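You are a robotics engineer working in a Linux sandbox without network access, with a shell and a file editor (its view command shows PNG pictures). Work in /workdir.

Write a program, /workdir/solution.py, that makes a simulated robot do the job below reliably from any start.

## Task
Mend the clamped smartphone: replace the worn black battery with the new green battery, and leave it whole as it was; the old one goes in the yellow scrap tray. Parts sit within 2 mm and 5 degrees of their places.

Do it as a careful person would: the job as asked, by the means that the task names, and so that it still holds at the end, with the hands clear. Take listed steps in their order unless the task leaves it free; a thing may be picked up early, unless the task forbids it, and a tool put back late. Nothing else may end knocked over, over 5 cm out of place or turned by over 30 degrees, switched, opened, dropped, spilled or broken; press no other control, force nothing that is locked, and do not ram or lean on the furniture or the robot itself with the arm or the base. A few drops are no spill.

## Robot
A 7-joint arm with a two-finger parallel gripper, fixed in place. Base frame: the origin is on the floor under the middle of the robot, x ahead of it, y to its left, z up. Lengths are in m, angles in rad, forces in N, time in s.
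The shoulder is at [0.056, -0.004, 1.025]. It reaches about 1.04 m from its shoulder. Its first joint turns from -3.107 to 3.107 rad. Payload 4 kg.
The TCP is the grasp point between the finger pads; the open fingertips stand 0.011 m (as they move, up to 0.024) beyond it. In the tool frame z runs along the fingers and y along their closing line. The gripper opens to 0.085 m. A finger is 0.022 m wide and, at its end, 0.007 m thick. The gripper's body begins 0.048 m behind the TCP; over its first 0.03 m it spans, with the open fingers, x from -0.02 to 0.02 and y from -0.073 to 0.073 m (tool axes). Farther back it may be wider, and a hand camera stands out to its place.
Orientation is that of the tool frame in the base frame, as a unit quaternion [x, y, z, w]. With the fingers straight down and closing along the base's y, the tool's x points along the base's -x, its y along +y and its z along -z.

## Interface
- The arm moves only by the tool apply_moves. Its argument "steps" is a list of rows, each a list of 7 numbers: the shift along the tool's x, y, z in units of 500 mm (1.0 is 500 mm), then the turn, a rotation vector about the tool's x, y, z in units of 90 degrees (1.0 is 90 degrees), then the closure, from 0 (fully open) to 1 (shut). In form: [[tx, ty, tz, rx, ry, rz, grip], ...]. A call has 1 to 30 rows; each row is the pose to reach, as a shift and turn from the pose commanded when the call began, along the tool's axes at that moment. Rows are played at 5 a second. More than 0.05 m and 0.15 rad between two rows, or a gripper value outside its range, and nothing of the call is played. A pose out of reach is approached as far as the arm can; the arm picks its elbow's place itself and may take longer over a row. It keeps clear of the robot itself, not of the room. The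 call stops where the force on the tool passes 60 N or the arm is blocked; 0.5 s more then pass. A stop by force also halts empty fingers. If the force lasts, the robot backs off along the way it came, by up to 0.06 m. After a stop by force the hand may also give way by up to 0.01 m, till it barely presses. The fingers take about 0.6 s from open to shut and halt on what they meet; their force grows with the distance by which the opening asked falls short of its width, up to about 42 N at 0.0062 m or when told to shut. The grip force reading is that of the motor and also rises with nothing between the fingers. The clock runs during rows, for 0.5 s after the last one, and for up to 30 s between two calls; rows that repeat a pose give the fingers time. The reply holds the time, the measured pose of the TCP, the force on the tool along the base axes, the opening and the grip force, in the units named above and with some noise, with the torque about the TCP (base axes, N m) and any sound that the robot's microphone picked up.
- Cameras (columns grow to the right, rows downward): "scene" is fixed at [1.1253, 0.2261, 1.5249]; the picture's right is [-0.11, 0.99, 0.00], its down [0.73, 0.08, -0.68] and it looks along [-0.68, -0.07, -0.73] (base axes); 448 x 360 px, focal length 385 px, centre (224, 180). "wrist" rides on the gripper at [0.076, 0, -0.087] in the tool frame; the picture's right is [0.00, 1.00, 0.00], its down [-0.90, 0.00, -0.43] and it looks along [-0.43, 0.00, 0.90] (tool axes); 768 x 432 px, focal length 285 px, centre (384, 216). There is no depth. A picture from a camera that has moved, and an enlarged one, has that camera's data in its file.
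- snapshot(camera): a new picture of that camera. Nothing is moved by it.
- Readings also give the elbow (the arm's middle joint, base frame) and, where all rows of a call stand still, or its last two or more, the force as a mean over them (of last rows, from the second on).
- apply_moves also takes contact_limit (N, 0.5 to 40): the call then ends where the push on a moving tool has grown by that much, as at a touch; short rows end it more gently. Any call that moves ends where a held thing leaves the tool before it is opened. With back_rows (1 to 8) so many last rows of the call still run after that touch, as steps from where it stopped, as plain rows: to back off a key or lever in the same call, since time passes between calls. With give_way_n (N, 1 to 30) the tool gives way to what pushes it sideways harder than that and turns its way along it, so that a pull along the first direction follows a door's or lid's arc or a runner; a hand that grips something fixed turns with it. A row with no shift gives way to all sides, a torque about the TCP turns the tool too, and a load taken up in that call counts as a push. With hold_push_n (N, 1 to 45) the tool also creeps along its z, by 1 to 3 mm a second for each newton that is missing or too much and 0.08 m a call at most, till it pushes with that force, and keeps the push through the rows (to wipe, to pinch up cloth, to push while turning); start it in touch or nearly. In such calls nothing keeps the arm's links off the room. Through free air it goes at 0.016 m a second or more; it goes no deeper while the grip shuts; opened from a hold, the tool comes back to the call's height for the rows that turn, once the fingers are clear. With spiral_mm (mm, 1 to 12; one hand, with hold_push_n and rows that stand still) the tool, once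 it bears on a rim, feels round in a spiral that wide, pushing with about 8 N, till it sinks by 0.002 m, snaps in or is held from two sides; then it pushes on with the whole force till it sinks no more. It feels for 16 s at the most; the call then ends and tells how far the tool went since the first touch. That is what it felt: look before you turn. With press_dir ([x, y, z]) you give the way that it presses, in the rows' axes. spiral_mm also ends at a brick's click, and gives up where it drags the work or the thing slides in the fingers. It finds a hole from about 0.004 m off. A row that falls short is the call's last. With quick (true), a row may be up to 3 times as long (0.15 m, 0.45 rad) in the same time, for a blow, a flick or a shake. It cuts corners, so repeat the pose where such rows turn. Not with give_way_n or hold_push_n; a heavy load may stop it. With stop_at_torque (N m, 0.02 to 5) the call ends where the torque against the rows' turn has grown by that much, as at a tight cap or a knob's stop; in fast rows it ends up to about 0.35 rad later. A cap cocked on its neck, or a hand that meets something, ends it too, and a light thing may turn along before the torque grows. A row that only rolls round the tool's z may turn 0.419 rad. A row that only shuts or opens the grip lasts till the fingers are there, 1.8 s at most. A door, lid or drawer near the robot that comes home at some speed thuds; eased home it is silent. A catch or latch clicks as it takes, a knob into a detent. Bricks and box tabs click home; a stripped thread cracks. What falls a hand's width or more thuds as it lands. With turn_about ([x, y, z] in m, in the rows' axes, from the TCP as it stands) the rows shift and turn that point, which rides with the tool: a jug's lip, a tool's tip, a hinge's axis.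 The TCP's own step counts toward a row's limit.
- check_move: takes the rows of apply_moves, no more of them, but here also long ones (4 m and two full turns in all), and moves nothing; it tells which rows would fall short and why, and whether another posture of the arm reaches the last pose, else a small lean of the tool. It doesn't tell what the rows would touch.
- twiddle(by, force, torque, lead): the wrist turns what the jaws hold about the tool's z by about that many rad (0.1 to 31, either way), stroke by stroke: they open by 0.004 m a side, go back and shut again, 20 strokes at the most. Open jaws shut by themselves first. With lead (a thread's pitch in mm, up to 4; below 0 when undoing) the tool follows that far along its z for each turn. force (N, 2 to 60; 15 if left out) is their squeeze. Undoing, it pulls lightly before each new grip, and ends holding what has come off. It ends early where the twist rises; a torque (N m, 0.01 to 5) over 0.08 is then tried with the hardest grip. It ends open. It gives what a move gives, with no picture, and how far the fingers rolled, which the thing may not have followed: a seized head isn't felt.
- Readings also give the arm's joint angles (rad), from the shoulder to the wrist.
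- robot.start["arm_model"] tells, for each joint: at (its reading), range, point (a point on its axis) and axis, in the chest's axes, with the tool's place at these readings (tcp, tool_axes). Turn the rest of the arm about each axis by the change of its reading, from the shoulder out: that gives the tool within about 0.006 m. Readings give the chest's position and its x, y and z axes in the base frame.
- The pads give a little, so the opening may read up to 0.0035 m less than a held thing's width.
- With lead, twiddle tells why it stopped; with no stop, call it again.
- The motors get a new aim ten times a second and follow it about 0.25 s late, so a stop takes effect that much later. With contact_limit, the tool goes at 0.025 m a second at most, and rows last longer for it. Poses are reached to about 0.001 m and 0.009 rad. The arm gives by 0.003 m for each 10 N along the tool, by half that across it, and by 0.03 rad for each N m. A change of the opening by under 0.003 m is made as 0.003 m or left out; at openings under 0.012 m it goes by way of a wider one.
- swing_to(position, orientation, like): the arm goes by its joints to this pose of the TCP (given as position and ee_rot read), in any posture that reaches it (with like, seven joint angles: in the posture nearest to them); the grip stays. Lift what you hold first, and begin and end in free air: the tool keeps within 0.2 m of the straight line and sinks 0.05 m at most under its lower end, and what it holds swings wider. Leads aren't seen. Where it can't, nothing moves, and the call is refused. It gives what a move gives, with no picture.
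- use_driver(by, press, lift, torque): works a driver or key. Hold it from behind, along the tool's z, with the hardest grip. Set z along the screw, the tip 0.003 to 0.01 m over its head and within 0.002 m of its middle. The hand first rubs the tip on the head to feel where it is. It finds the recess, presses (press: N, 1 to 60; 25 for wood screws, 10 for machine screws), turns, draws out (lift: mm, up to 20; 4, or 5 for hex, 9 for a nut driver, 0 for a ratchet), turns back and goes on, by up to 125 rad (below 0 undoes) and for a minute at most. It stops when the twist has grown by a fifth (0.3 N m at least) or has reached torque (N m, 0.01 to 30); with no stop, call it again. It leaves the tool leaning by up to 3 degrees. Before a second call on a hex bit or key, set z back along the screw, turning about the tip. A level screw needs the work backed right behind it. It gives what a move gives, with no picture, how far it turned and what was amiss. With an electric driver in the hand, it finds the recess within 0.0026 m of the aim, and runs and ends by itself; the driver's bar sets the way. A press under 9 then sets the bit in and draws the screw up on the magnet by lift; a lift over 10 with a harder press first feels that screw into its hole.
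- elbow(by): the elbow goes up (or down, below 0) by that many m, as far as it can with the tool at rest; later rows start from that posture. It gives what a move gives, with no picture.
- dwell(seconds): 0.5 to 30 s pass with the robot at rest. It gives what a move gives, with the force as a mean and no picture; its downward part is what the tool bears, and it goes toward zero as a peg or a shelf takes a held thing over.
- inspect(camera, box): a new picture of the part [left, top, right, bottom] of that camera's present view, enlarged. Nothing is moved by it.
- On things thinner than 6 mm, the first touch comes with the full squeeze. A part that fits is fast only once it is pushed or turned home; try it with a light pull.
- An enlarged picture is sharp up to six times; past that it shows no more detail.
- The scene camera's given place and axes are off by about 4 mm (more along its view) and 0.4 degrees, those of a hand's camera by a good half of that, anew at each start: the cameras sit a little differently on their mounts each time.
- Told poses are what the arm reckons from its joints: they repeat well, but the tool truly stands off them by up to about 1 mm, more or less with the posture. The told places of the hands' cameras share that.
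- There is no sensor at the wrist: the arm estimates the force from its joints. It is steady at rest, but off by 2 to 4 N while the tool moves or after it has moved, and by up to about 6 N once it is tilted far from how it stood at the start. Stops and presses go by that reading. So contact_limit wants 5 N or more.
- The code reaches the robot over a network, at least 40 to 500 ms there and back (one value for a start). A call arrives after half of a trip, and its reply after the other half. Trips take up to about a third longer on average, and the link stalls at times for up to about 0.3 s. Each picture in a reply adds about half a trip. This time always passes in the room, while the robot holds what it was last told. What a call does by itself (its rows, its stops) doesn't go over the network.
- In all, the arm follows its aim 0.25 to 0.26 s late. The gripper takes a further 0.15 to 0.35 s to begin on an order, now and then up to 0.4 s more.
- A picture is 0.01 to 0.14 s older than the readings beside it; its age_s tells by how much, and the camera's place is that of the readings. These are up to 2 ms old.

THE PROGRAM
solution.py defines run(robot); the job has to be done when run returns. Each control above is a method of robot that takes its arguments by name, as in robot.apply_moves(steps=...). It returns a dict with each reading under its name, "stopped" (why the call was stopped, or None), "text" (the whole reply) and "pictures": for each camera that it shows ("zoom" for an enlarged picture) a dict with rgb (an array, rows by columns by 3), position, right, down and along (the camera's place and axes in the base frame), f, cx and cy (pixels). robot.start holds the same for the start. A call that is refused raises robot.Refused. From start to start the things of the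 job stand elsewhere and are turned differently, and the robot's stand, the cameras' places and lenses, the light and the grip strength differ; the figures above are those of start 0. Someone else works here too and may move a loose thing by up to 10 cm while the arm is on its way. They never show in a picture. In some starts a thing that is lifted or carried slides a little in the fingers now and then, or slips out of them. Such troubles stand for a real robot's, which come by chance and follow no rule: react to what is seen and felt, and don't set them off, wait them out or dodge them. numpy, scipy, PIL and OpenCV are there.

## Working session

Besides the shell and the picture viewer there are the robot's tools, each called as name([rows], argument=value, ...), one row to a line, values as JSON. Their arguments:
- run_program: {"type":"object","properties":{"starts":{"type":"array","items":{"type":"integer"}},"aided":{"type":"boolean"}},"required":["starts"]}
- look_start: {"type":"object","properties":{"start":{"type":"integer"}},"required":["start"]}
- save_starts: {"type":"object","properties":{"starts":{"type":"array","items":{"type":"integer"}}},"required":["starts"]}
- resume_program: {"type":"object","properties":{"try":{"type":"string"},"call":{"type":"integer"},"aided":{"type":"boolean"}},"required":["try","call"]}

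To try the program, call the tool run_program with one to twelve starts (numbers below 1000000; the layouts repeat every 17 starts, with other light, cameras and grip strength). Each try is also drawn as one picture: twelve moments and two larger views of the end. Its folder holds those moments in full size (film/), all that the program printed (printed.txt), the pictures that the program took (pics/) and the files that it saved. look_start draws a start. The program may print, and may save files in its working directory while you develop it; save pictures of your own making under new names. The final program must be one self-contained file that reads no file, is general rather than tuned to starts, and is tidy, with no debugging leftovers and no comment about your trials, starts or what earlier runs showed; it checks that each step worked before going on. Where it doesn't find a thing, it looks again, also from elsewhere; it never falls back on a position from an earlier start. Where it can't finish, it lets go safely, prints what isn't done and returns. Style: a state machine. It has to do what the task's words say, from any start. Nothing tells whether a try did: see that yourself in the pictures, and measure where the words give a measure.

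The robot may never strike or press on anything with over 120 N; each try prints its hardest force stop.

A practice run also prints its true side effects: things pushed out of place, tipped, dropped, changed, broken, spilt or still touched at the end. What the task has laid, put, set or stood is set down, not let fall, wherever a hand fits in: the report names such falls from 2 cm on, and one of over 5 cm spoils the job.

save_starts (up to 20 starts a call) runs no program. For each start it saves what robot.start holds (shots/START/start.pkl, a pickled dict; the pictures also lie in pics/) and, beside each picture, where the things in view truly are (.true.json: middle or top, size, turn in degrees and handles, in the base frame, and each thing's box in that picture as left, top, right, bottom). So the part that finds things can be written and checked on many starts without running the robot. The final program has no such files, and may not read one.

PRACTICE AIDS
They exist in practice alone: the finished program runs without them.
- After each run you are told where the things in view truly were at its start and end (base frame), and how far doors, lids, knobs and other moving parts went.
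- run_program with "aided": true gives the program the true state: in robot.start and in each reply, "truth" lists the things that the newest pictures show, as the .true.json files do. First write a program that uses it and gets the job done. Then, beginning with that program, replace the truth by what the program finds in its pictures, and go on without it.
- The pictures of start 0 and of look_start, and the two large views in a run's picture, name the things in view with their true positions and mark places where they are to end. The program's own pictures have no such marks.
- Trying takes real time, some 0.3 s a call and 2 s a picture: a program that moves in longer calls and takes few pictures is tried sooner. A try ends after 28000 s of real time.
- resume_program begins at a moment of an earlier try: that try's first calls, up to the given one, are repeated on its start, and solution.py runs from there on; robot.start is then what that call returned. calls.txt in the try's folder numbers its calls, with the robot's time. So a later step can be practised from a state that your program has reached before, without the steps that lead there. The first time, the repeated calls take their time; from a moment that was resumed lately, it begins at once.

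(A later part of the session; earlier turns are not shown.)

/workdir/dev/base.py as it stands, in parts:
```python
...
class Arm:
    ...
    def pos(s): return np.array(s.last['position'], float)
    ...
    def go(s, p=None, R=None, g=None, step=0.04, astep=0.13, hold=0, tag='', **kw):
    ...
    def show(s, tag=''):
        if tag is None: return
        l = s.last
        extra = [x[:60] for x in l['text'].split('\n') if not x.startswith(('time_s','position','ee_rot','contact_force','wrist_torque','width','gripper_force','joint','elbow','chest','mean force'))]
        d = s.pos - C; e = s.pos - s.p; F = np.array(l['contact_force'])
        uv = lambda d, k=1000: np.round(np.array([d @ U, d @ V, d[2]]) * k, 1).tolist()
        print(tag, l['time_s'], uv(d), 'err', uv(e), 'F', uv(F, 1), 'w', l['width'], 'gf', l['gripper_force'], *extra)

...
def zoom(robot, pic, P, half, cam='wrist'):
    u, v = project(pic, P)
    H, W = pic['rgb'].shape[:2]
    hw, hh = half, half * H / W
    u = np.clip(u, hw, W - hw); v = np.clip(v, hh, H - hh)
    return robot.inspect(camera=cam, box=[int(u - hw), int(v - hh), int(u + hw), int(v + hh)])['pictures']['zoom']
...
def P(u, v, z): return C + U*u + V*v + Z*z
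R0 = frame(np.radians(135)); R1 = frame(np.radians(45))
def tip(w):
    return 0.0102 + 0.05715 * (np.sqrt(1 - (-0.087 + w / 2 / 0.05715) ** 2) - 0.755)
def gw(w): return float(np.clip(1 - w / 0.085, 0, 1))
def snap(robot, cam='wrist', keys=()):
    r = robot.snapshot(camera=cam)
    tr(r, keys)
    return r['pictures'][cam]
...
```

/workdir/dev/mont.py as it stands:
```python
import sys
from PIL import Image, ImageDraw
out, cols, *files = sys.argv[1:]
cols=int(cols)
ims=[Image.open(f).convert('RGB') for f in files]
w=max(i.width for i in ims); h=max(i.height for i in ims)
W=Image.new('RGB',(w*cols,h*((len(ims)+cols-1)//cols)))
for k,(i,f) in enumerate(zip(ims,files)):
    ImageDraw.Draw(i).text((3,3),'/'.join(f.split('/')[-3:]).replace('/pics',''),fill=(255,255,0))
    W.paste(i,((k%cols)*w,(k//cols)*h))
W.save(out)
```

resume_program(try="runs/008_start0", call=56, aided=true)

```text
start 0: the program ran to its end; ended at 112 s after 46 calls; force stops 0; side effects: none; picture: runs/010_start0/film.png
truly, at the start (base frame, m): new green battery middle [0.533, 0.32, 0.771], turned -47.0 degrees; phone back cover middle [0.421, 0.407, 0.797], turned -45.0 degrees; yellow scrap tray top [0.594, 0.211, 0.766], turned -45.0 degrees; scrap tray middle [0.594, 0.211, 0.772], turned -45.0 degrees; phone leaflet middle [0.767, 0.063, 0.829], turned -45.0 degrees
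truly, at the end (base frame, m): new green battery middle [0.533, 0.32, 0.771], turned -47.0 degrees; battery connector middle [0.406, 0.421, 0.791], turned -45.0 degrees; charging coil plate middle [0.211, 0.567, 0.77], turned -135.0 degrees; phone back cover middle [0.286, 0.526, 0.773], turned -135.0 degrees; worn black battery middle [0.433, 0.395, 0.789], turned -45.0 degrees; yellow scrap tray top [0.594, 0.211, 0.766], turned -45.0 degrees; white phone middle [0.421, 0.647, 0.764], turned 45.0 degrees; scrap tray middle [0.594, 0.211, 0.772], turned -45.0 degrees; battery tester switch middle [0.684, 0.542, 0.786], turned to -14.0 degrees (shut -14.0, open 14.0); charger lead middle [0.431, 0.762, 0.762]; battery tester middle [0.718, 0.654, 0.799], turned -45.0 degrees; tester contact lid middle [0.729, 0.665, 0.834], turned to -0.0 degrees (shut 0.0, open 105.0)
truly, parts that move: tester charge key slides from 0 (shut) to 1 (open) mm: -0 at the start, -0 to -0 on the way, -0 at the end; battery tester switch turns from -14 (shut) to 14 (open) degrees: -14 at the start, -14 to -14 on the way, -14 at the end; tester contact lid turns from 0 (shut) to 105 (open) degrees: -0 at the start, -0 to -0 on the way, -0 at the end; UV lamp drawer slides from 0 (shut) to 165 (open) mm: 0 at the start, 0 to 0 on the way, 0 at the end
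hi 69.5 [-20.7, 0.9, 840.3] err [-0.7, 0.9, 0.3] F [0.4, -1.8, -1.2] w 0.0285 gf 0.1
touch 72.1 [-6.3, 0.5, 814.4] err [0.0, 0.0, 0.0] F [-1.0, -1.0, -0.3] w 0.0285 gf 0.0 stopped in row 6: the force on the tool changed by as much a
  more 73.2 [-6.3, 0.5, 814.4] err [0.0, 0.0, 2.0] F [-0.9, -1.9, 3.0] w 0.0285 gf 0.5
touch 76.6 [-20.5, -0.2, 814.5] err [0.0, 0.0, 0.0] F [0.1, -1.8, 0.8] w 0.0285 gf 0.1 stopped in row 6: the force on the tool changed by as much a
  more 77.6 [-20.5, -0.2, 814.4] err [-0.1, 0.1, 1.9] F [0.1, -2.7, 3.8] w 0.0285 gf 0.4
touch 81.3 [-23.2, 0.2, 812.1] err [0.0, 0.0, 0.0] F [-0.1, -2.2, 0.4] w 0.0285 gf 0.1 stopped in row 7: the force on the tool changed by as much a
  more 82.3 [-23.2, 0.4, 812.0] err [-0.1, 0.2, 1.9] F [-0.0, -3.0, 3.2] w 0.0285 gf 0.0
touch 86.0 [-26.1, -0.1, 814.1] err [0.0, 0.0, 0.0] F [-1.1, -1.0, 0.6] w 0.0288 gf 0.1 stopped in row 7: the force on the tool changed by as much a
  more 87.0 [-26.1, 0.1, 814.1] err [0.0, 0.1, 2.0] F [-0.8, -1.4, 3.1] w 0.0288 gf 0.8
touch 91.9 [-23.9, -0.0, 811.6] err [0.0, 0.0, 0.0] F [-1.6, -1.6, 0.7] w 0.0346 gf 0.0 stopped in row 7: the force on the tool changed by as much a
  more 92.9 [-24.0, 0.1, 811.5] err [-0.1, 0.1, 1.9] F [-2.4, -1.1, 2.9] w 0.0346 gf 0.0
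touch 96.6 [-26.0, 0.1, 813.4] err [0.0, 0.0, 0.0] F [-2.2, -1.5, 0.3] w 0.0349 gf 0.2 stopped in row 7: the force on the tool changed by as much a
  more 97.6 [-26.1, 0.3, 813.4] err [-0.1, 0.2, 2.0] F [-2.1, -1.8, 2.5] w 0.0349 gf 0.7
touch 102.5 [-21.4, -0.2, 814.4] err [0.0, 0.0, 0.0] F [-1.3, -1.8, 1.7] w 0.0275 gf 0.1 stopped in row 6: the force on the tool changed by as much a
  more 103.5 [-21.5, -0.1, 814.3] err [-0.1, 0.1, 1.9] F [-1.3, -2.5, 4.5] w 0.0275 gf 0.1
shut 105.5 [-21.5, -0.2, 815.9] err [-0.1, -0.1, 3.5] F [-0.7, -4.4, 7.3] w 0.0221 gf 1.8
shut 107.5 [-21.8, 1.4, 816.8] err [-0.4, 1.6, 4.4] F [-2.3, -3.0, 8.5] w 0.0173 gf 0.0
pull 108.7 [-21.7, 1.2, 816.9] err [-0.4, 1.3, 1.5] F [-2.2, -0.4, 4.1] w 0.0173 gf 0.1
pull 109.5 [-21.3, 0.1, 818.0] err [0.1, 0.2, -0.4] F [-2.2, -1.3, -0.5] w 0.0173 gf 0.0
pull 110.3 [-21.1, 0.4, 821.4] err [0.3, 0.6, 0.0] F [-2.5, -2.4, -0.6] w 0.0173 gf 0.1
pull 111.1 [-21.2, 0.1, 824.4] err [0.2, 0.2, 0.0] F [-1.1, -1.6, -0.3] w 0.0173 gf 0.0
pull 111.9 [-21.4, -0.3, 826.9] err [-0.0, -0.1, -0.5] F [-1.3, -1.6, -0.1] w 0.0173 gf 0.1
    TRUE battery connector [-2.06e+01 -2.00e-01  7.91e+02] 0.0 0 [0.789, 0.793]
```

```bash
cd /workdir; R=$(ls -d runs/* | tail -1); echo $R; python3 dev/mont.py pics/m.png 2 $R/pics/*zoom.png
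```

```text
runs/010_start0
```

View /workdir/pics/m.png

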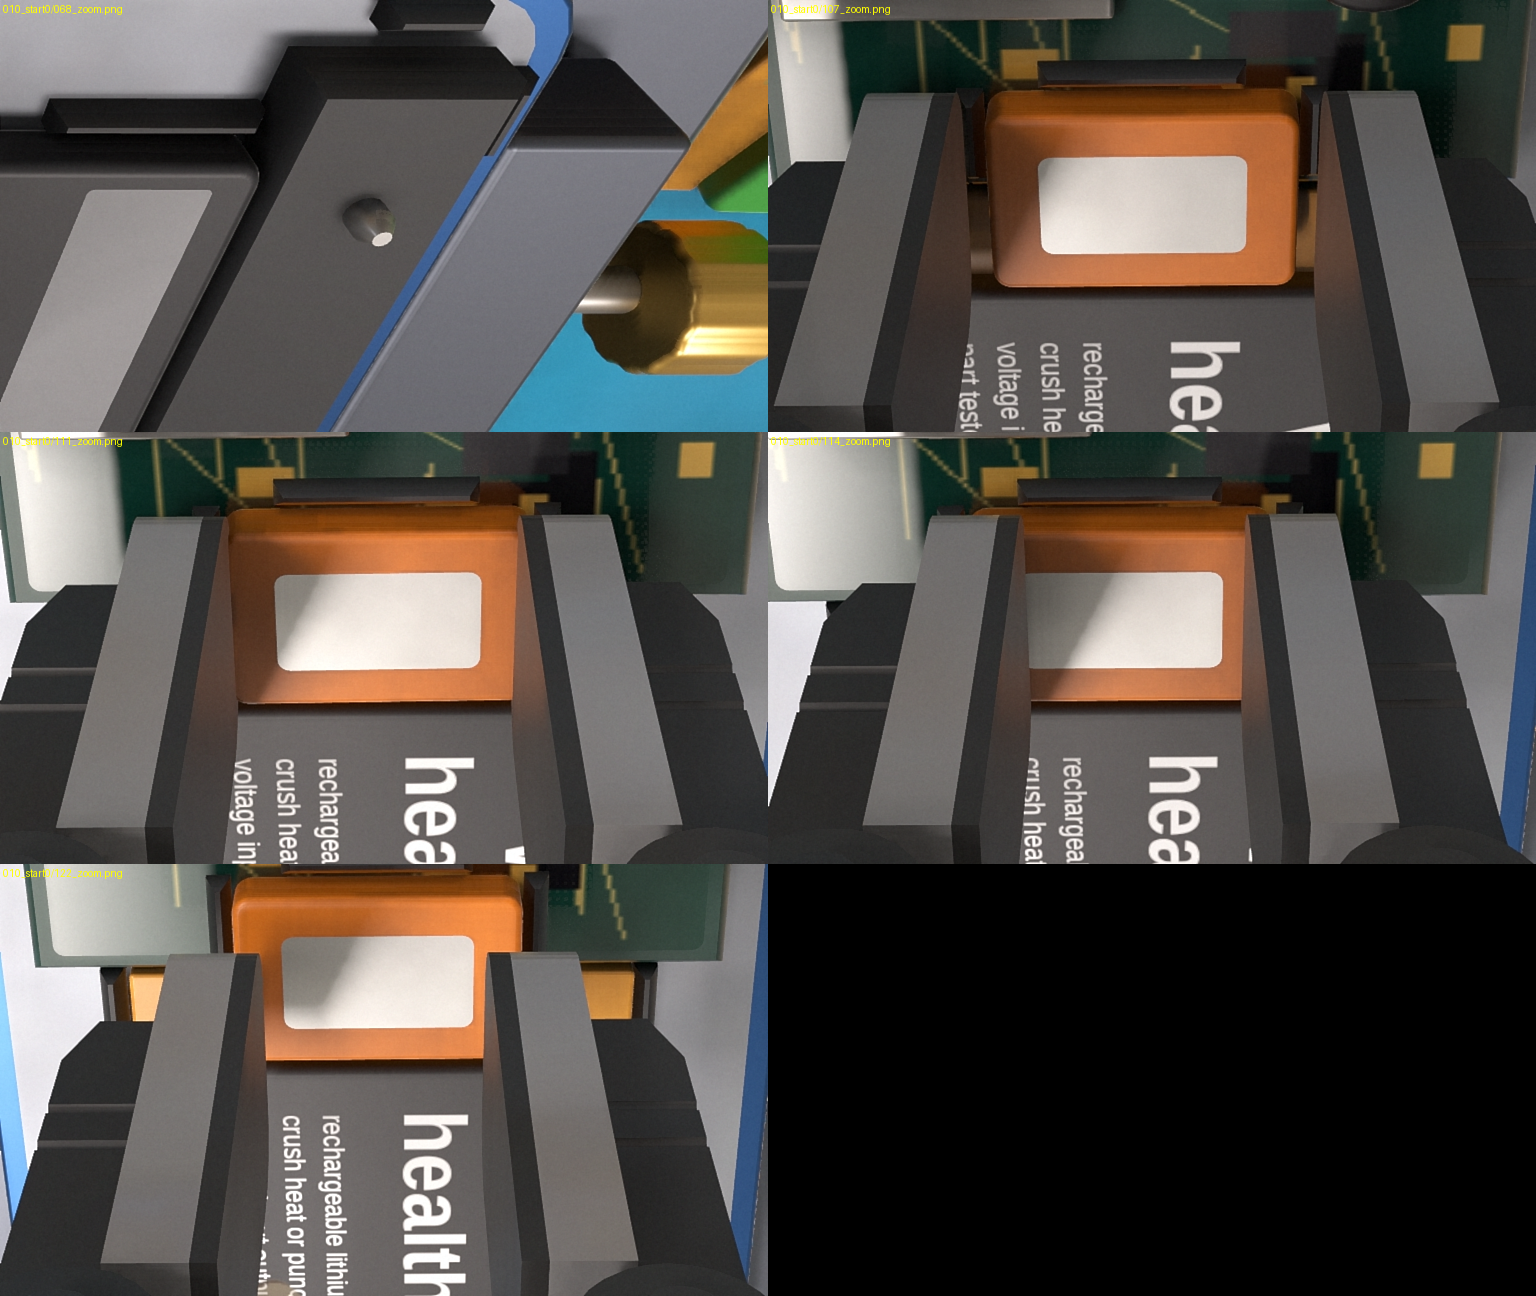

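```bash
cd /workdir; cat > dev/e2.py <<'EOF'
def run(robot):
    a = Arm(robot, 0.2)
    a.go(P(-0.0235,0,0.84), R0, g=gw(0.031), tag='hi')
    a.go(P(-0.0235,0,0.82), tag=None)
    a.go(a.p-Z*0.012, step=0.002, contact_limit=5, tag='touch')
    a.go(a.p-Z*0.0005, hold=1, tag='  more')
    pic = snap(robot); zoom(robot, pic, a.pos - Z*0.02, 64)
    a.go(g=gw(0.023), tag='shut')
    pic = snap(robot); zoom(robot, pic, a.pos - Z*0.02, 64)
    a.go(g=gw(0.017), tag='shut')
    pic = snap(robot); zoom(robot, pic, a.pos - Z*0.02, 64)
    for k in range(5): a.go(a.p+Z*0.003, tag='pull')
    pic = snap(robot, keys=('conn',)); zoom(robot, pic, a.pos - Z*0.02, 64)
EOF
cat dev/base.py dev/e2.py > solution.py
```

```text
(no output)
```

resume_program(try="runs/008_start0", call=56, aided=true)

```text
start 0: the program ran to its end; ended at 81 s after 20 calls; force stops 0; side effects: swap clip is still touched; picture: runs/011_start0/film.png
truly, at the start (base frame, m): new green battery middle [0.533, 0.32, 0.771], turned -47.0 degrees; phone back cover middle [0.421, 0.407, 0.797], turned -45.0 degrees; yellow scrap tray top [0.594, 0.211, 0.766], turned -45.0 degrees; scrap tray middle [0.594, 0.211, 0.772], turned -45.0 degrees; phone leaflet middle [0.767, 0.063, 0.829], turned -45.0 degrees
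truly, at the end (base frame, m): new green battery middle [0.533, 0.32, 0.771], turned -47.0 degrees; battery connector middle [0.406, 0.421, 0.803], turned -45.0 degrees; charging coil plate middle [0.211, 0.567, 0.77], turned -135.0 degrees; phone back cover middle [0.286, 0.526, 0.773], turned -135.0 degrees; worn black battery middle [0.433, 0.395, 0.788], turned -45.0 degrees; yellow scrap tray top [0.594, 0.211, 0.766], turned -45.0 degrees; white phone middle [0.421, 0.647, 0.764], turned 45.0 degrees; scrap tray middle [0.594, 0.211, 0.772], turned -45.0 degrees; battery tester switch middle [0.684, 0.542, 0.786], turned to -14.0 degrees (shut -14.0, open 14.0); charger lead middle [0.431, 0.762, 0.762]; battery tester middle [0.718, 0.654, 0.799], turned -45.0 degrees; tester contact lid middle [0.729, 0.665, 0.834], turned to -0.0 degrees (shut 0.0, open 105.0)
truly, parts that move: battery tester switch turns from -14 (shut) to 14 (open) degrees: -14 at the start, -14 to -14 on the way, -14 at the end; tester contact lid turns from 0 (shut) to 105 (open) degrees: -0 at the start, -0 to -0 on the way, -0 at the end
hi 69.5 [-23.2, 0.8, 841.2] err [0.3, 0.8, 1.2] F [0.6, -1.9, -0.9] w 0.0317 gf 0.1
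touch 72.3 [-23.5, 0.7, 812.1] err [0.0, 0.0, 0.0] F [-1.6, -0.1, 0.7] w 0.0317 gf 0.1 stopped in row 7: the force on the tool changed by as much a
  more 73.3 [-23.6, 0.6, 812.1] err [-0.1, -0.1, 0.5] F [-1.7, -0.4, 0.1] w 0.0317 gf 0.0
shut 74.7 [-23.8, 0.3, 812.0] err [-0.3, -0.4, 0.4] F [-1.7, -1.1, 2.5] w 0.0272 gf 24.7
shut 76.3 [-23.8, 0.3, 812.0] err [-0.3, -0.4, 0.4] F [-1.6, -0.8, 2.7] w 0.0272 gf 41.7
pull 77.4 [-23.8, 0.3, 812.0] err [-0.3, -0.4, -2.6] F [-2.0, 1.0, -4.2] w 0.0269 gf 41.0
pull 78.4 [-22.9, 1.0, 817.8] err [0.6, 0.3, 0.2] F [0.1, -0.9, 0.0] w 0.024 gf 25.8 heard: pop
pull 79.2 [-23.4, 0.4, 820.6] err [0.1, -0.3, -0.0] F [-0.4, -1.8, -0.7] w 0.024 gf 40.9
pull 80.1 [-23.4, 0.6, 823.6] err [0.1, -0.1, -0.0] F [-0.8, -1.9, -1.0] w 0.024 gf 40.9
pull 80.9 [-23.5, 0.4, 826.8] err [-0.0, -0.3, 0.2] F [-0.8, -1.6, -1.7] w 0.024 gf 41.0
    TRUE battery connector [-2.06e+01 -2.00e-01  8.03e+02] 0.0 0 [0.801, 0.806]
```

```bash
cd /workdir; R=$(ls -d runs/* | tail -1); echo $R; python3 dev/mont.py pics/m.png 2 $(ls $R/pics/*zoom.png | tail -4)
```

```text
runs/011_start0
```

View /workdir/pics/m.png

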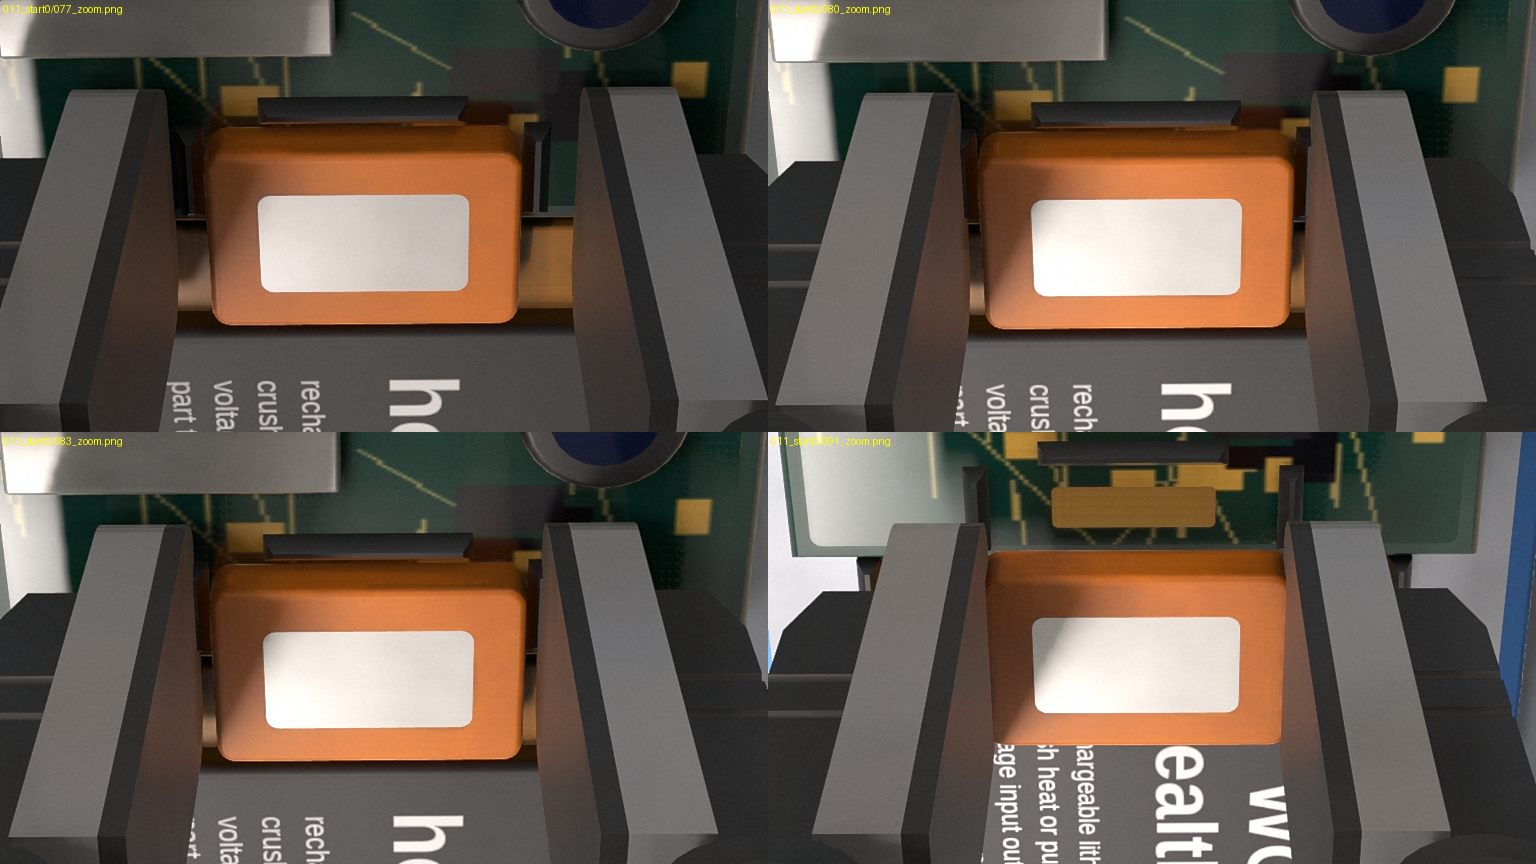

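```bash
cd /workdir; cat > dev/e2.py <<'EOF'
def level(a, z, tol=0.00015):
    rng = np.random.default_rng(0)
    for k in range(12):
        e = z - a.pos[2]
        if abs(e) < tol: break
        a.go(np.r_[a.p[:2], a.p[2] + (e if k == 0 else 0.6*e)], tag=None)
    a.show('level %d' % k)
def run(robot):
    a = Arm(robot, 0.2)
    a.go(P(-0.0235,0,0.84), R0, g=gw(0.031), tag='hi')
    a.go(P(-0.0235,0,0.82), tag=None)
    a.go(a.p-Z*0.012, step=0.002, contact_limit=5, tag='touch')
    z0 = a.pos[2]
    for dz in (0.6,0.9,1.2,1.5,1.8,2.1,2.4,2.7,3.0):
        level(a, z0+dz/1000)
        a.go(g=gw(0.022), tag='shut %.1f'%dz)
        a.go(g=gw(0.017), tag='   shut')
        a.go(g=gw(0.031), tag=None)
EOF
cat dev/base.py dev/e2.py > solution.py
```

```text
(no output)
```

resume_program(try="runs/008_start0", call=56, aided=true)

```text
start 0: the program ran to its end; ended at 183 s after 120 calls; force stops 0; side effects: none; picture: runs/012_start0/film.png
truly, at the start (base frame, m): new green battery middle [0.533, 0.32, 0.771], turned -47.0 degrees; phone back cover middle [0.421, 0.407, 0.797], turned -45.0 degrees; yellow scrap tray top [0.594, 0.211, 0.766], turned -45.0 degrees; scrap tray middle [0.594, 0.211, 0.772], turned -45.0 degrees; phone leaflet middle [0.767, 0.063, 0.829], turned -45.0 degrees
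truly, at the end (base frame, m): new green battery middle [0.533, 0.32, 0.771], turned -47.0 degrees; battery connector middle [0.406, 0.421, 0.791], turned -45.0 degrees; charging coil plate middle [0.211, 0.567, 0.77], turned -135.0 degrees; phone back cover middle [0.286, 0.526, 0.773], turned -135.0 degrees; worn black battery middle [0.433, 0.395, 0.788], turned -45.0 degrees; yellow scrap tray top [0.594, 0.211, 0.766], turned -45.0 degrees; white phone middle [0.421, 0.647, 0.764], turned 45.0 degrees; scrap tray middle [0.594, 0.211, 0.772], turned -45.0 degrees; battery tester switch middle [0.684, 0.542, 0.786], turned to -14.0 degrees (shut -14.0, open 14.0); charger lead middle [0.431, 0.762, 0.762]; battery tester middle [0.718, 0.654, 0.799], turned -45.0 degrees; tester contact lid middle [0.729, 0.665, 0.834], turned to -0.0 degrees (shut 0.0, open 105.0)
truly, parts that move: battery tester switch turns from -14 (shut) to 14 (open) degrees: -14 at the start, -14 to -14 on the way, -14 at the end; tester contact lid turns from 0 (shut) to 105 (open) degrees: -0 at the start, -0 to -0 on the way, -0 at the end
0.4] F [-1.0, -1.1, -0.3] w 0.0317 gf 0.1
shut 0.6 83.6 [-23.5, 0.1, 812.2] err [0.2, -0.1, -0.0] F [-1.1, -1.5, -0.8] w 0.0269 gf 28.7
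   shut 84.9 [-23.5, 0.1, 812.2] err [0.2, -0.1, -0.0] F [-1.1, -1.3, -0.9] w 0.0269 gf 41.8
level 8 92.7 [-23.4, 0.5, 812.6] err [0.3, 0.3, -0.4] F [-0.9, -1.6, -0.4] w 0.0307 gf 0.0
shut 0.9 94.5 [-23.5, 0.3, 812.6] err [0.2, 0.1, -0.4] F [-0.8, -1.7, -0.6] w 0.0262 gf 25.1
   shut 95.8 [-23.5, 0.3, 812.6] err [0.2, 0.1, -0.4] F [-1.1, -1.8, -0.6] w 0.0262 gf 41.4
level 11 107.0 [-23.6, 0.5, 812.9] err [0.1, 0.3, -0.0] F [-1.5, -1.2, -0.7] w 0.0314 gf 0.0
shut 1.2 108.4 [-23.4, 0.3, 814.1] err [0.4, 0.1, 1.2] F [-0.7, -1.7, 1.7] w 0.024 gf 19.7
   shut 109.6 [-23.4, 0.3, 814.1] err [0.4, 0.1, 1.2] F [-0.7, -1.6, 1.7] w 0.024 gf 41.1
level 11 121.1 [-23.6, 0.3, 813.3] err [0.1, 0.1, -0.1] F [-0.5, -1.2, -0.6] w 0.0307 gf 0.0
shut 1.5 122.5 [-23.4, 0.1, 814.2] err [0.4, -0.1, 0.8] F [-0.6, -2.0, 1.5] w 0.024 gf 19.7
   shut 123.5 [-23.4, 0.1, 814.2] err [0.4, -0.1, 0.8] F [-0.8, -1.8, 1.6] w 0.024 gf 40.6
level 11 134.4 [-23.6, -0.0, 813.0] err [0.1, -0.2, -0.3] F [-0.8, -0.3, -1.0] w 0.0307 gf 0.1
shut 1.8 135.6 [-23.5, -0.2, 814.0] err [0.2, -0.4, 0.7] F [-0.9, -0.9, 1.3] w 0.024 gf 19.8
   shut 136.4 [-23.5, -0.2, 814.0] err [0.2, -0.4, 0.7] F [-1.1, -0.8, 1.4] w 0.024 gf 40.1
level 11 147.8 [-23.5, -0.0, 814.0] err [0.2, -0.2, 0.2] F [-1.6, -0.8, -0.5] w 0.0307 gf 0.1
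shut 2.1 149.2 [-23.9, 0.1, 813.9] err [-0.1, -0.1, 0.1] F [-1.1, -0.4, -0.7] w 0.024 gf 19.9
   shut 150.0 [-23.9, 0.1, 813.9] err [-0.1, -0.1, 0.1] F [-1.1, -0.4, -0.7] w 0.024 gf 40.6
level 5 155.3 [-23.6, 0.1, 814.1] err [0.1, -0.1, 0.0] F [-2.2, 0.4, -0.2] w 0.0307 gf 0.0
shut 2.4 157.3 [-23.6, 0.1, 814.2] err [0.1, -0.1, 0.1] F [-2.2, 0.2, 0.1] w 0.024 gf 19.8
   shut 158.5 [-23.6, 0.1, 814.2] err [0.1, -0.1, 0.1] F [-2.3, 0.3, 0.1] w 0.024 gf 40.3
level 7 165.8 [-23.6, 0.2, 814.4] err [0.1, 0.0, 0.0] F [-2.1, -0.4, -0.4] w 0.0307 gf 0.0
shut 2.7 167.4 [-23.7, 0.1, 814.4] err [0.0, 0.0, 0.0] F [-1.0, -0.4, -0.9] w 0.0291 gf 2.2 stopped in row 1: the held thing left the tool; the commande
   shut 168.9 [-23.9, -0.0, 814.5] err [-0.2, -0.1, 0.1] F [-1.3, -0.4, -0.6] w 0.024 gf 37.6
level 9 177.5 [-23.8, 0.1, 814.7] err [-0.1, 0.1, -0.1] F [-0.3, -0.1, -1.5] w 0.0314 gf 0.1
shut 3.0 179.2 [-23.6, 0.1, 816.2] err [0.1, 0.0, 1.4] F [-0.3, -2.3, 1.9] w 0.0224 gf 1.7
   shut 180.9 [-23.8, 0.1, 816.8] err [-0.1, 0.1, 2.0] F [0.4, -2.3, 3.1] w 0.0166 gf 0.0
```

```bash
cd /workdir; cat >> dev/base.py <<'EOF'
np.set_printoptions(suppress=True)
def level(a, z, tol=0.0003):
    for k in range(6):
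        e = z - a.pos[2]
        if abs(e) < tol: break
        a.go(np.r_[a.p[:2], a.p[2] + e*0.8], tag=None)
def put(a, robot, u, v, R, w, z, clear=0.01):
    a.go(P(u,v,a.p[2]), R, tag=None)
    a.go(P(u,v,z+0.008), tag=None)
    a.go(a.p - Z*0.014, step=0.002, contact_limit=5, tag='set')
    a.go(g=gw(w+clear), tag=None)
    a.go(P(u,v,0.83), tag=None)
def press(a, u, v, ztop, key, w=0.0, n=6):
    a.go(P(u,v,ztop+tip(w)+0.008), g=gw(w), hold=2, tag=None)
    a.go(a.p - Z*0.014, step=0.002, contact_limit=5, tag='  ptouch')
    for k in range(n):
        a.go(a.p - Z*0.003, step=0.001, tag='  press')
        if 'click' in a.last['text']: break
    a.go(P(u,v,ztop+tip(w)+0.015), tag=None)
    snap(a.r, keys=(key,))
EOF
cat > dev/e2.py <<'EOF'
def run(robot):
    a = Arm(robot, gw(0.017))
    a.go(P(-0.0235,0,0.835), R0, tag=None)
    put(a, robot, -0.122, 0, R0, 0.024, 0.787)
    for du, dv in ((0,0),(0.001,0),(-0.001,0),(0,0.001),(0.002,0),(0,0.002),(-0.002,0)):
        print('== battery', du, dv)
        a.go(P(0.017,0,0.82), g=gw(0.052), hold=2, tag=None)
        a.go(a.p - Z*0.016, step=0.002, contact_limit=5, tag='touch')
        level(a, a.pos[2]+0.0012)
        a.go(g=gw(0.037), tag='shut'); p0 = a.pos
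        a.go(a.p+Z*0.016, step=0.002, tag='pull')
        a.go(p0+Z*0.008+U*du+V*dv, tag='hover')
        a.go(a.p - Z*0.012, step=0.001, contact_limit=6, tag='insert')
        a.go(g=gw(0.052), tag=None)
        snap(robot, keys=('worn',))
        a.go(a.p+Z*0.015, tag=None)
        press(a, 0.017, 0, 0.791, 'worn')
EOF
cat dev/base.py dev/e2.py > solution.py; tail -1 runs/011_start0/calls.txt
```

```text
76 81.1 s inspect
```

resume_program(try="runs/011_start0", call=76, aided=true)

```text
start 0: the program ran to its end; ended at 291 s after 154 calls; force stops 0; side effects: none; picture: runs/013_start0/film.png
truly, at the start (base frame, m): new green battery middle [0.533, 0.32, 0.771], turned -47.0 degrees; phone back cover middle [0.421, 0.407, 0.797], turned -45.0 degrees; yellow scrap tray top [0.594, 0.211, 0.766], turned -45.0 degrees; scrap tray middle [0.594, 0.211, 0.772], turned -45.0 degrees; phone leaflet middle [0.767, 0.063, 0.829], turned -45.0 degrees
truly, at the end (base frame, m): new green battery middle [0.533, 0.32, 0.771], turned -47.0 degrees; battery connector middle [0.337, 0.492, 0.764], turned -45.0 degrees; charging coil plate middle [0.211, 0.567, 0.77], turned -135.0 degrees; phone back cover middle [0.286, 0.526, 0.773], turned -135.0 degrees; worn black battery middle [0.432, 0.396, 0.79], turned -46.0 degrees; yellow scrap tray top [0.594, 0.211, 0.766], turned -45.0 degrees; scrap tray middle [0.594, 0.211, 0.772], turned -45.0 degrees; white phone middle [0.421, 0.647, 0.764], turned 45.0 degrees; battery tester switch middle [0.684, 0.542, 0.786], turned to -14.0 degrees (shut -14.0, open 14.0); charger lead middle [0.431, 0.762, 0.762]; battery tester middle [0.718, 0.654, 0.799], turned -45.0 degrees; tester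 contact lid middle [0.729, 0.665, 0.834], turned to -0.0 degrees (shut 0.0, open 105.0)
truly, parts that move: battery tester switch turns from -14 (shut) to 14 (open) degrees: -14 at the start, -14 to -14 on the way, -14 at the end; tester contact lid turns from 0 (shut) to 105 (open) degrees: -0 at the start, -0 to -0 on the way, -0 at the end
 -1.1] w 0.0442 gf 40.8
hover 245.1 [17.0, 1.5, 816.3] err [-0.2, -0.4, 0.1] F [-1.6, -0.4, -0.2] w 0.0442 gf 40.5
insert 248.0 [16.9, 2.0, 810.4] err [0.0, 0.0, 0.0] F [-2.0, -0.7, 0.9] w 0.0442 gf 40.6 stopped in row 11: the force on the tool changed by as much 
    TRUE worn black battery [ 16.2   2.6 790. ] 0.0 3 [0.786, 0.794]
  ptouch 253.7 [16.9, -0.8, 816.1] err [0.0, 0.0, 0.0] F [-0.3, 0.3, 0.0] w 0.0 gf 33.2 stopped in row 7: the force on the tool changed by as much a
  press 255.2 [16.7, -0.6, 816.0] err [-0.1, 0.1, 2.9] F [-0.1, -1.1, 4.6] w 0.0 gf 33.5
  press 256.6 [16.8, -0.7, 815.9] err [-0.1, 0.1, 5.8] F [0.3, -2.8, 9.8] w 0.0 gf 33.6
  press 258.0 [16.7, -0.5, 815.9] err [-0.1, 0.3, 8.8] F [-0.1, -3.8, 14.4] w 0.0 gf 34.1
  press 259.4 [16.7, -0.5, 815.9] err [-0.1, 0.3, 11.8] F [0.2, -6.4, 20.2] w 0.0 gf 33.5
  press 260.8 [16.7, -0.5, 815.8] err [-0.1, 0.3, 14.7] F [0.5, -8.3, 25.6] w 0.0 gf 33.4
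  press 262.2 [16.7, -0.6, 815.8] err [-0.2, 0.2, 17.7] F [0.8, -10.2, 30.6] w 0.0 gf 33.8
    TRUE worn black battery [ 16.2   2.6 790. ] 0.0 3 [0.786, 0.794]
== battery -0.002 0
touch 267.0 [17.1, 0.6, 806.4] err [0.0, 0.0, 0.0] F [0.4, -2.5, 0.8] w 0.0525 gf 0.0 stopped in row 9: the force on the tool changed by as much a
shut 269.1 [17.0, 1.5, 808.3] err [-0.1, 0.9, 0.9] F [-0.6, -0.2, 0.6] w 0.0442 gf 41.0
pull 271.5 [16.9, 0.1, 823.5] err [-0.2, -0.5, 0.1] F [-0.7, -1.7, -0.9] w 0.0442 gf 40.2
hover 272.3 [15.4, 0.7, 815.8] err [0.4, -0.8, -0.5] F [-0.4, -1.7, -0.5] w 0.0442 gf 41.0
insert 275.4 [15.7, 1.3, 810.1] err [0.0, 0.0, 0.0] F [-0.2, -0.6, -0.7] w 0.0442 gf 40.5 stopped in row 12: the force on the tool changed by as much 
    TRUE worn black battery [ 15.5   0.5 790. ] -1.0 2 [0.786, 0.794]
  ptouch 281.2 [16.6, -0.4, 816.3] err [0.0, 0.0, 0.0] F [-0.8, -0.5, 2.2] w 0.0 gf 34.4 stopped in row 7: the force on the tool changed by as much a
  press 282.6 [16.6, -0.2, 816.2] err [0.0, 0.1, 2.9] F [-0.4, -1.8, 7.1] w 0.0 gf 31.8
  press 284.0 [16.7, -0.3, 816.2] err [0.1, 0.1, 5.9] F [-0.1, -3.7, 12.3] w 0.0 gf 32.2
  press 285.4 [16.7, -0.3, 816.1] err [0.1, 0.1, 8.8] F [0.1, -5.5, 17.5] w 0.0 gf 32.0
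  press 286.8 [16.7, -0.3, 816.1] err [0.1, 0.1, 11.8] F [0.5, -7.4, 22.8] w 0.0 gf 31.7
  press 288.2 [16.7, -0.3, 816.0] err [0.1, 0.1, 14.7] F [1.0, -9.2, 27.8] w 0.0 gf 32.5
  press 289.6 [16.7, -0.4, 816.0] err [0.1, 0.0, 17.7] F [1.3, -11.2, 33.1] w 0.0 gf 32.4
    TRUE worn black battery [ 15.5   0.5 790. ] -1.0 2 [0.786, 0.794]
```

```bash
cd /workdir; R=$(ls -d runs/* | tail -1); echo $R; sed 's/stopped in row.*much a/STOP/' $R/printed.txt | head -70
```

```text
runs/013_start0
set 86.2 [-122.5, 0.7, 787.8] err [0.0, 0.0, 0.0] F [-0.8, -0.8, -0.4] w 0.024 gf 40.7 STOP
== battery 0 0
touch 92.9 [17.0, -0.4, 806.5] err [0.0, 0.0, 0.0] F [0.4, -1.6, 0.6] w 0.0518 gf 0.2 STOP
shut 95.6 [16.7, -0.2, 808.4] err [-0.3, 0.1, 0.9] F [0.1, -1.6, 1.6] w 0.0442 gf 40.9
pull 98.0 [17.6, -0.4, 823.5] err [0.6, 0.0, 0.0] F [-0.4, 0.7, -2.1] w 0.0442 gf 41.1
hover 98.8 [16.7, -0.6, 816.9] err [-0.1, -0.4, 0.5] F [-0.6, 1.4, -1.2] w 0.0442 gf 40.9
insert 101.8 [16.7, -0.0, 808.7] err [0.0, 0.0, 0.0] F [-2.0, 1.7, 0.6] w 0.0442 gf 40.8 stopped in row 12: the force on the tool changed by as much 
    TRUE worn black battery [ 16.2  -0.2 789. ] 0.0 0 [0.787, 0.792]
  ptouch 108.3 [17.0, -0.1, 815.4] err [0.0, 0.0, 0.0] F [0.6, 1.3, -0.6] w 0.0 gf 30.1 STOP
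  press 109.7 [17.0, -0.1, 815.4] err [0.0, 0.0, 3.0] F [0.4, -0.1, 4.8] w 0.0 gf 31.4
  press 111.3 [17.1, 0.1, 814.8] err [0.1, 0.2, 5.4] F [-0.2, 0.1, 7.5] w 0.0 gf 31.9
  press 112.7 [17.2, 0.2, 814.6] err [0.1, 0.3, 8.2] F [0.1, -1.9, 13.0] w 0.0 gf 31.5
  press 114.1 [17.1, 0.1, 814.6] err [0.1, 0.2, 11.2] F [0.3, -3.7, 18.3] w 0.0 gf 31.8
  press 115.5 [17.1, 0.1, 814.5] err [0.1, 0.2, 14.1] F [0.5, -5.6, 23.4] w 0.0 gf 31.9
  press 116.9 [17.1, 0.1, 814.5] err [0.1, 0.2, 17.1] F [0.8, -7.2, 28.6] w 0.0 gf 32.0
    TRUE worn black battery [ 16.9   0.5 788. ] 0.0 0 [0.786, 0.791]
== battery 0.001 0
touch 123.0 [17.1, 0.4, 806.3] err [0.1, 0.4, 2.3] F [-1.5, -0.8, 3.1] w 0.0525 gf 0.3
shut 126.8 [17.4, 0.1, 807.9] err [0.4, 0.1, 1.0] F [-1.1, -1.7, 1.5] w 0.0442 gf 40.6
pull 129.3 [17.5, 0.1, 823.6] err [0.5, 0.1, 0.7] F [-1.3, -1.2, -2.8] w 0.0442 gf 41.5
hover 130.1 [18.9, -0.6, 815.9] err [0.6, -0.7, 0.0] F [-0.4, -1.5, -1.5] w 0.0442 gf 40.5
insert 133.2 [17.9, 0.3, 808.9] err [0.0, 0.0, 0.0] F [-0.7, -1.4, -0.2] w 0.0442 gf 40.6 stopped in row 13: the force on the tool changed by as much 
    TRUE worn black battery [ 17.6  -0.2 789. ] 0.0 0 [0.787, 0.792]
  ptouch 138.4 [18.0, 0.1, 815.6] err [0.0, 0.0, 0.0] F [-2.3, -1.7, -1.2] w 0.0 gf 33.9 STOP
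  press 139.8 [17.9, 0.1, 815.6] err [-0.1, 0.1, 3.0] F [-2.2, -3.0, 4.0] w 0.0 gf 32.1
  press 141.2 [17.6, 0.1, 815.1] err [-0.4, 0.1, 5.5] F [-2.1, -4.9, 8.5] w 0.0 gf 31.6
  press 142.6 [17.7, 0.2, 814.8] err [-0.3, 0.1, 8.2] F [-1.8, -6.2, 12.5] w 0.0 gf 32.1
  press 144.0 [17.7, 0.2, 814.8] err [-0.3, 0.1, 11.2] F [-1.5, -8.0, 17.7] w 0.0 gf 31.6
  press 145.4 [17.7, 0.2, 814.7] err [-0.3, 0.1, 14.1] F [-1.3, -9.8, 22.9] w 0.0 gf 31.7
  press 146.8 [17.6, 0.1, 814.7] err [-0.4, 0.1, 17.1] F [-1.1, -11.7, 28.2] w 0.0 gf 31.6
    TRUE worn black battery [ 16.9   0.5 788. ] 0.0 0 [0.786, 0.791]
== battery -0.001 0
touch 151.4 [17.0, 0.1, 806.5] err [0.0, 0.1, 2.5] F [-0.1, -1.8, 2.0] w 0.0528 gf 1.1
shut 156.6 [17.0, -0.2, 808.1] err [0.0, -0.2, 0.5] F [-0.4, -2.1, 1.5] w 0.0442 gf 40.9
pull 159.0 [16.5, -0.2, 823.6] err [-0.5, -0.2, 0.0] F [0.1, -0.4, -1.1] w 0.0442 gf 41.2
hover 159.8 [15.6, -0.8, 815.7] err [-0.4, -0.6, -0.4] F [0.2, -1.6, -0.3] w 0.0442 gf 40.3
insert 162.9 [16.2, 0.2, 809.0] err [0.0, 0.0, 0.0] F [0.4, -1.3, 0.3] w 0.0442 gf 40.7 stopped in row 13: the force on the tool changed by as much 
    TRUE worn black battery [ 16.9   0.5 789. ] 0.0 0 [0.787, 0.792]
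  ptouch 168.7 [16.8, -0.7, 815.7] err [0.0, 0.0, 0.0] F [-1.0, 0.1, 0.6] w 0.0 gf 33.8 STOP
  press 170.1 [16.8, -0.7, 815.7] err [0.0, 0.0, 3.0] F [-0.7, -1.6, 5.8] w 0.0 gf 32.0
  press 171.5 [16.7, -0.6, 814.9] err [-0.1, 0.1, 5.2] F [-0.5, -3.2, 9.9] w 0.0 gf 32.1
  press 172.9 [16.8, -0.6, 814.7] err [0.0, 0.1, 8.0] F [-0.2, -4.7, 14.3] w 0.0 gf 31.7
  press 174.3 [16.7, -0.6, 814.7] err [-0.1, 0.1, 11.0] F [0.0, -6.8, 19.5] w 0.0 gf 31.6
  press 175.7 [16.7, -0.6, 814.6] err [-0.1, 0.1, 13.9] F [0.1, -8.3, 24.8] w 0.0 gf 32.0
  press 177.1 [16.7, -0.6, 814.6] err [-0.1, 0.1, 16.9] F [0.6, -10.3, 30.0] w 0.0 gf 31.9
    TRUE worn black battery [ 16.9   0.5 788. ] 0.0 0 [0.786, 0.791]
== battery 0 0.001
touch 182.0 [16.9, 0.6, 806.3] err [0.0, 0.0, 0.0] F [0.1, -0.5, 1.1] w 0.0528 gf 0.5 STOP
shut 184.7 [16.9, -0.3, 808.0] err [0.0, -0.8, 0.7] F [-0.4, -3.2, 2.6] w 0.0442 gf 40.4
pull 187.1 [16.9, 0.8, 823.2] err [-0.1, 0.2, -0.1] F [0.1, -0.8, -0.7] w 0.0442 gf 40.6
hover 187.9 [16.8, 0.7, 815.4] err [-0.1, -0.0, -0.6] F [-0.3, -0.8, -0.1] w 0.0442 gf 40.6
insert 190.8 [17.1, 0.6, 809.5] err [0.0, 0.0, 0.0] F [-0.7, -0.6, 0.9] w 0.0442 gf 41.1 stopped in row 11: the force on the tool changed by as much 
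    TRUE worn black battery [ 16.9   0.5 790. ] 0.0 0 [0.787, 0.792]
  ptouch 197.2 [16.9, -0.0, 815.9] err [0.0, 0.0, 0.0] F [-0.5, -1.2, 0.0] w 0.0 gf 32.2 STOP
  press 198.6 [16.9, 0.1, 815.9] err [-0.1, 0.1, 3.0] F [-0.4, -2.8, 5.2] w 0.0 gf 32.0
  press 200.0 [16.8, -0.0, 814.9] err [-0.1, -0.0, 5.0] F [-0.4, -4.2, 8.2] w 0.0 gf 31.9
  press 201.4 [16.9, 0.1, 814.6] err [-0.1, 0.1, 7.7] F [-0.0, -5.8, 13.2] w 0.0 gf 32.1
  press 202.8 [16.9, 0.1, 814.6] err [-0.1, 0.1, 10.7] F [0.3, -7.6, 18.6] w 0.0 gf 32.3
  press 204.2 [16.9, 0.1, 814.5] err [-0.1, 0.1, 13.6] F [0.4, -9.5, 23.7] w 0.0 gf 31.9
  press 205.6 [16.9, 0.1, 814.5] err [-0.1, 0.1, 16.6] F [0.6, -11.2, 29.0] w 0.0 gf 32.0
    TRUE worn black battery [ 16.9   0.5 788. ] 0.0 0 [0.786, 0.791]
== battery 0.002 0
touch 210.2 [17.3, 0.5, 806.4] err [0.3, 0.5, 2.4] F [-1.3, -1.3, 1.8] w 0.0528 gf 1.1
shut 215.2 [17.1, -0.2, 808.3] err [0.1, -0.2, 0.3] F [-2.1, -0.4, -1.5] w 0.0442 gf 40.6
pull 217.6 [16.4, 0.3, 824.1] err [-0.6, 0.3, 0.1] F [-1.8, 0.6, -2.0] w 0.0442 gf 40.6
hover 218.4 [19.1, -0.4, 816.3] err [0.1, -0.2, 0.0] F [-1.1, -0.3, -2.5] w 0.0442 gf 40.9
insert 220.6 [19.0, -0.2, 813.2] err [0.0, 0.0, 0.0] F [-1.1, -1.4, -0.9] w 0.0442 gf 40.7 STOP
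    TRUE worn black battery [ 19.   -0.2 791. ] 0.0 4 [0.786, 0.796]
  ptouch 225.9 [16.9, 0.3, 818.1] err [0.0, 0.0, 0.0] F [-2.1, -0.5, -0.1] w 0.0 gf 30.9 STOP
  press 227.3 [17.0, 0.3, 817.1] err [0.1, 0.1, 2.0] F [-2.0, -1.4, 4.1] w 0.0 gf 31.8
```

```bash
cd /workdir; grep -n -E " (11[6-9]|120)\.[0-9] s" runs/013_start0/calls.txt
cat > dev/e2.py <<'EOF'
def insert(a, robot, u, v, z, w, key, clear):
    a.go(P(u,v,a.p[2]), R0, tag=None)
    a.go(P(u,v,z+0.008), tag='hover')
    snap(robot, keys=(key,))
    a.go(a.p - Z*0.012, step=0.001, contact_limit=6, tag='insert')
    snap(robot, keys=(key,))
    a.go(g=gw(w+clear), tag='open')
    snap(robot, keys=(key,))
    a.go(a.p+Z*0.02, tag=None)
def run(robot):
    a = Arm(robot, 1)
    a.go(P(0,0,0.83), R0, tag=None)
    a.go(P(-0.1225,0.0007,0.83), g=gw(0.033), tag=None)
    a.go(P(-0.1225,0.0007,0.795), tag=None)
    a.go(a.p - Z*0.014, step=0.002, contact_limit=5, tag='touch')
    level(a, a.pos[2]+0.0017)
    a.go(g=gw(0.022), tag='shut'); a.go(g=gw(0.017), tag='shut')
    a.go(P(-0.122,0,0.83), tag=None)
    insert(a, robot, -0.0234, 0.0005, 0.8143, 0.024, 'conn', 0.007)
    press(a, -0.0206, 0, 0.793, 'conn', n=8)
    a.go(P(0,0,0.84), tag=None)
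    a.go(P(-0.2619,-0.0358,0.84), R1, g=gw(0.066), tag=None)
    a.go(P(-0.2619,-0.0358,0.7853), tag=None)
    a.go(g=gw(0.049), tag='shut')
    a.go(a.p+Z*0.045, tag=None)
    insert(a, robot, 0.0295, 0.0001, 0.8072, 0.056, 'coil', 0.008)
    press(a, 0.05, 0, 0.794, 'coil', n=8)
    a.go(P(0,0,0.84), tag=None)
    a.go(P(-0.1802,-0.0105,0.84), R1, g=gw(0.046), tag=None)
    a.go(P(-0.1802,-0.0105,0.7952), tag=None)
    a.go(g=gw(0.027), tag='shut')
    a.go(a.p+Z*0.045, tag=None)
    insert(a, robot, -0.0002, 0.0001, 0.8193, 0.036, 'cover', 0.008)
    press(a, 0.0, 0, 0.807, 'cover', n=8)
    a.go(P(0,0,0.88), tag=None)
EOF
cat dev/base.py dev/e2.py > solution.py
```

```text
100:100 116.9 s apply_moves
101:101 118.5 s apply_moves
102:102 118.6 s snapshot
103:103 120.6 s apply_moves
```

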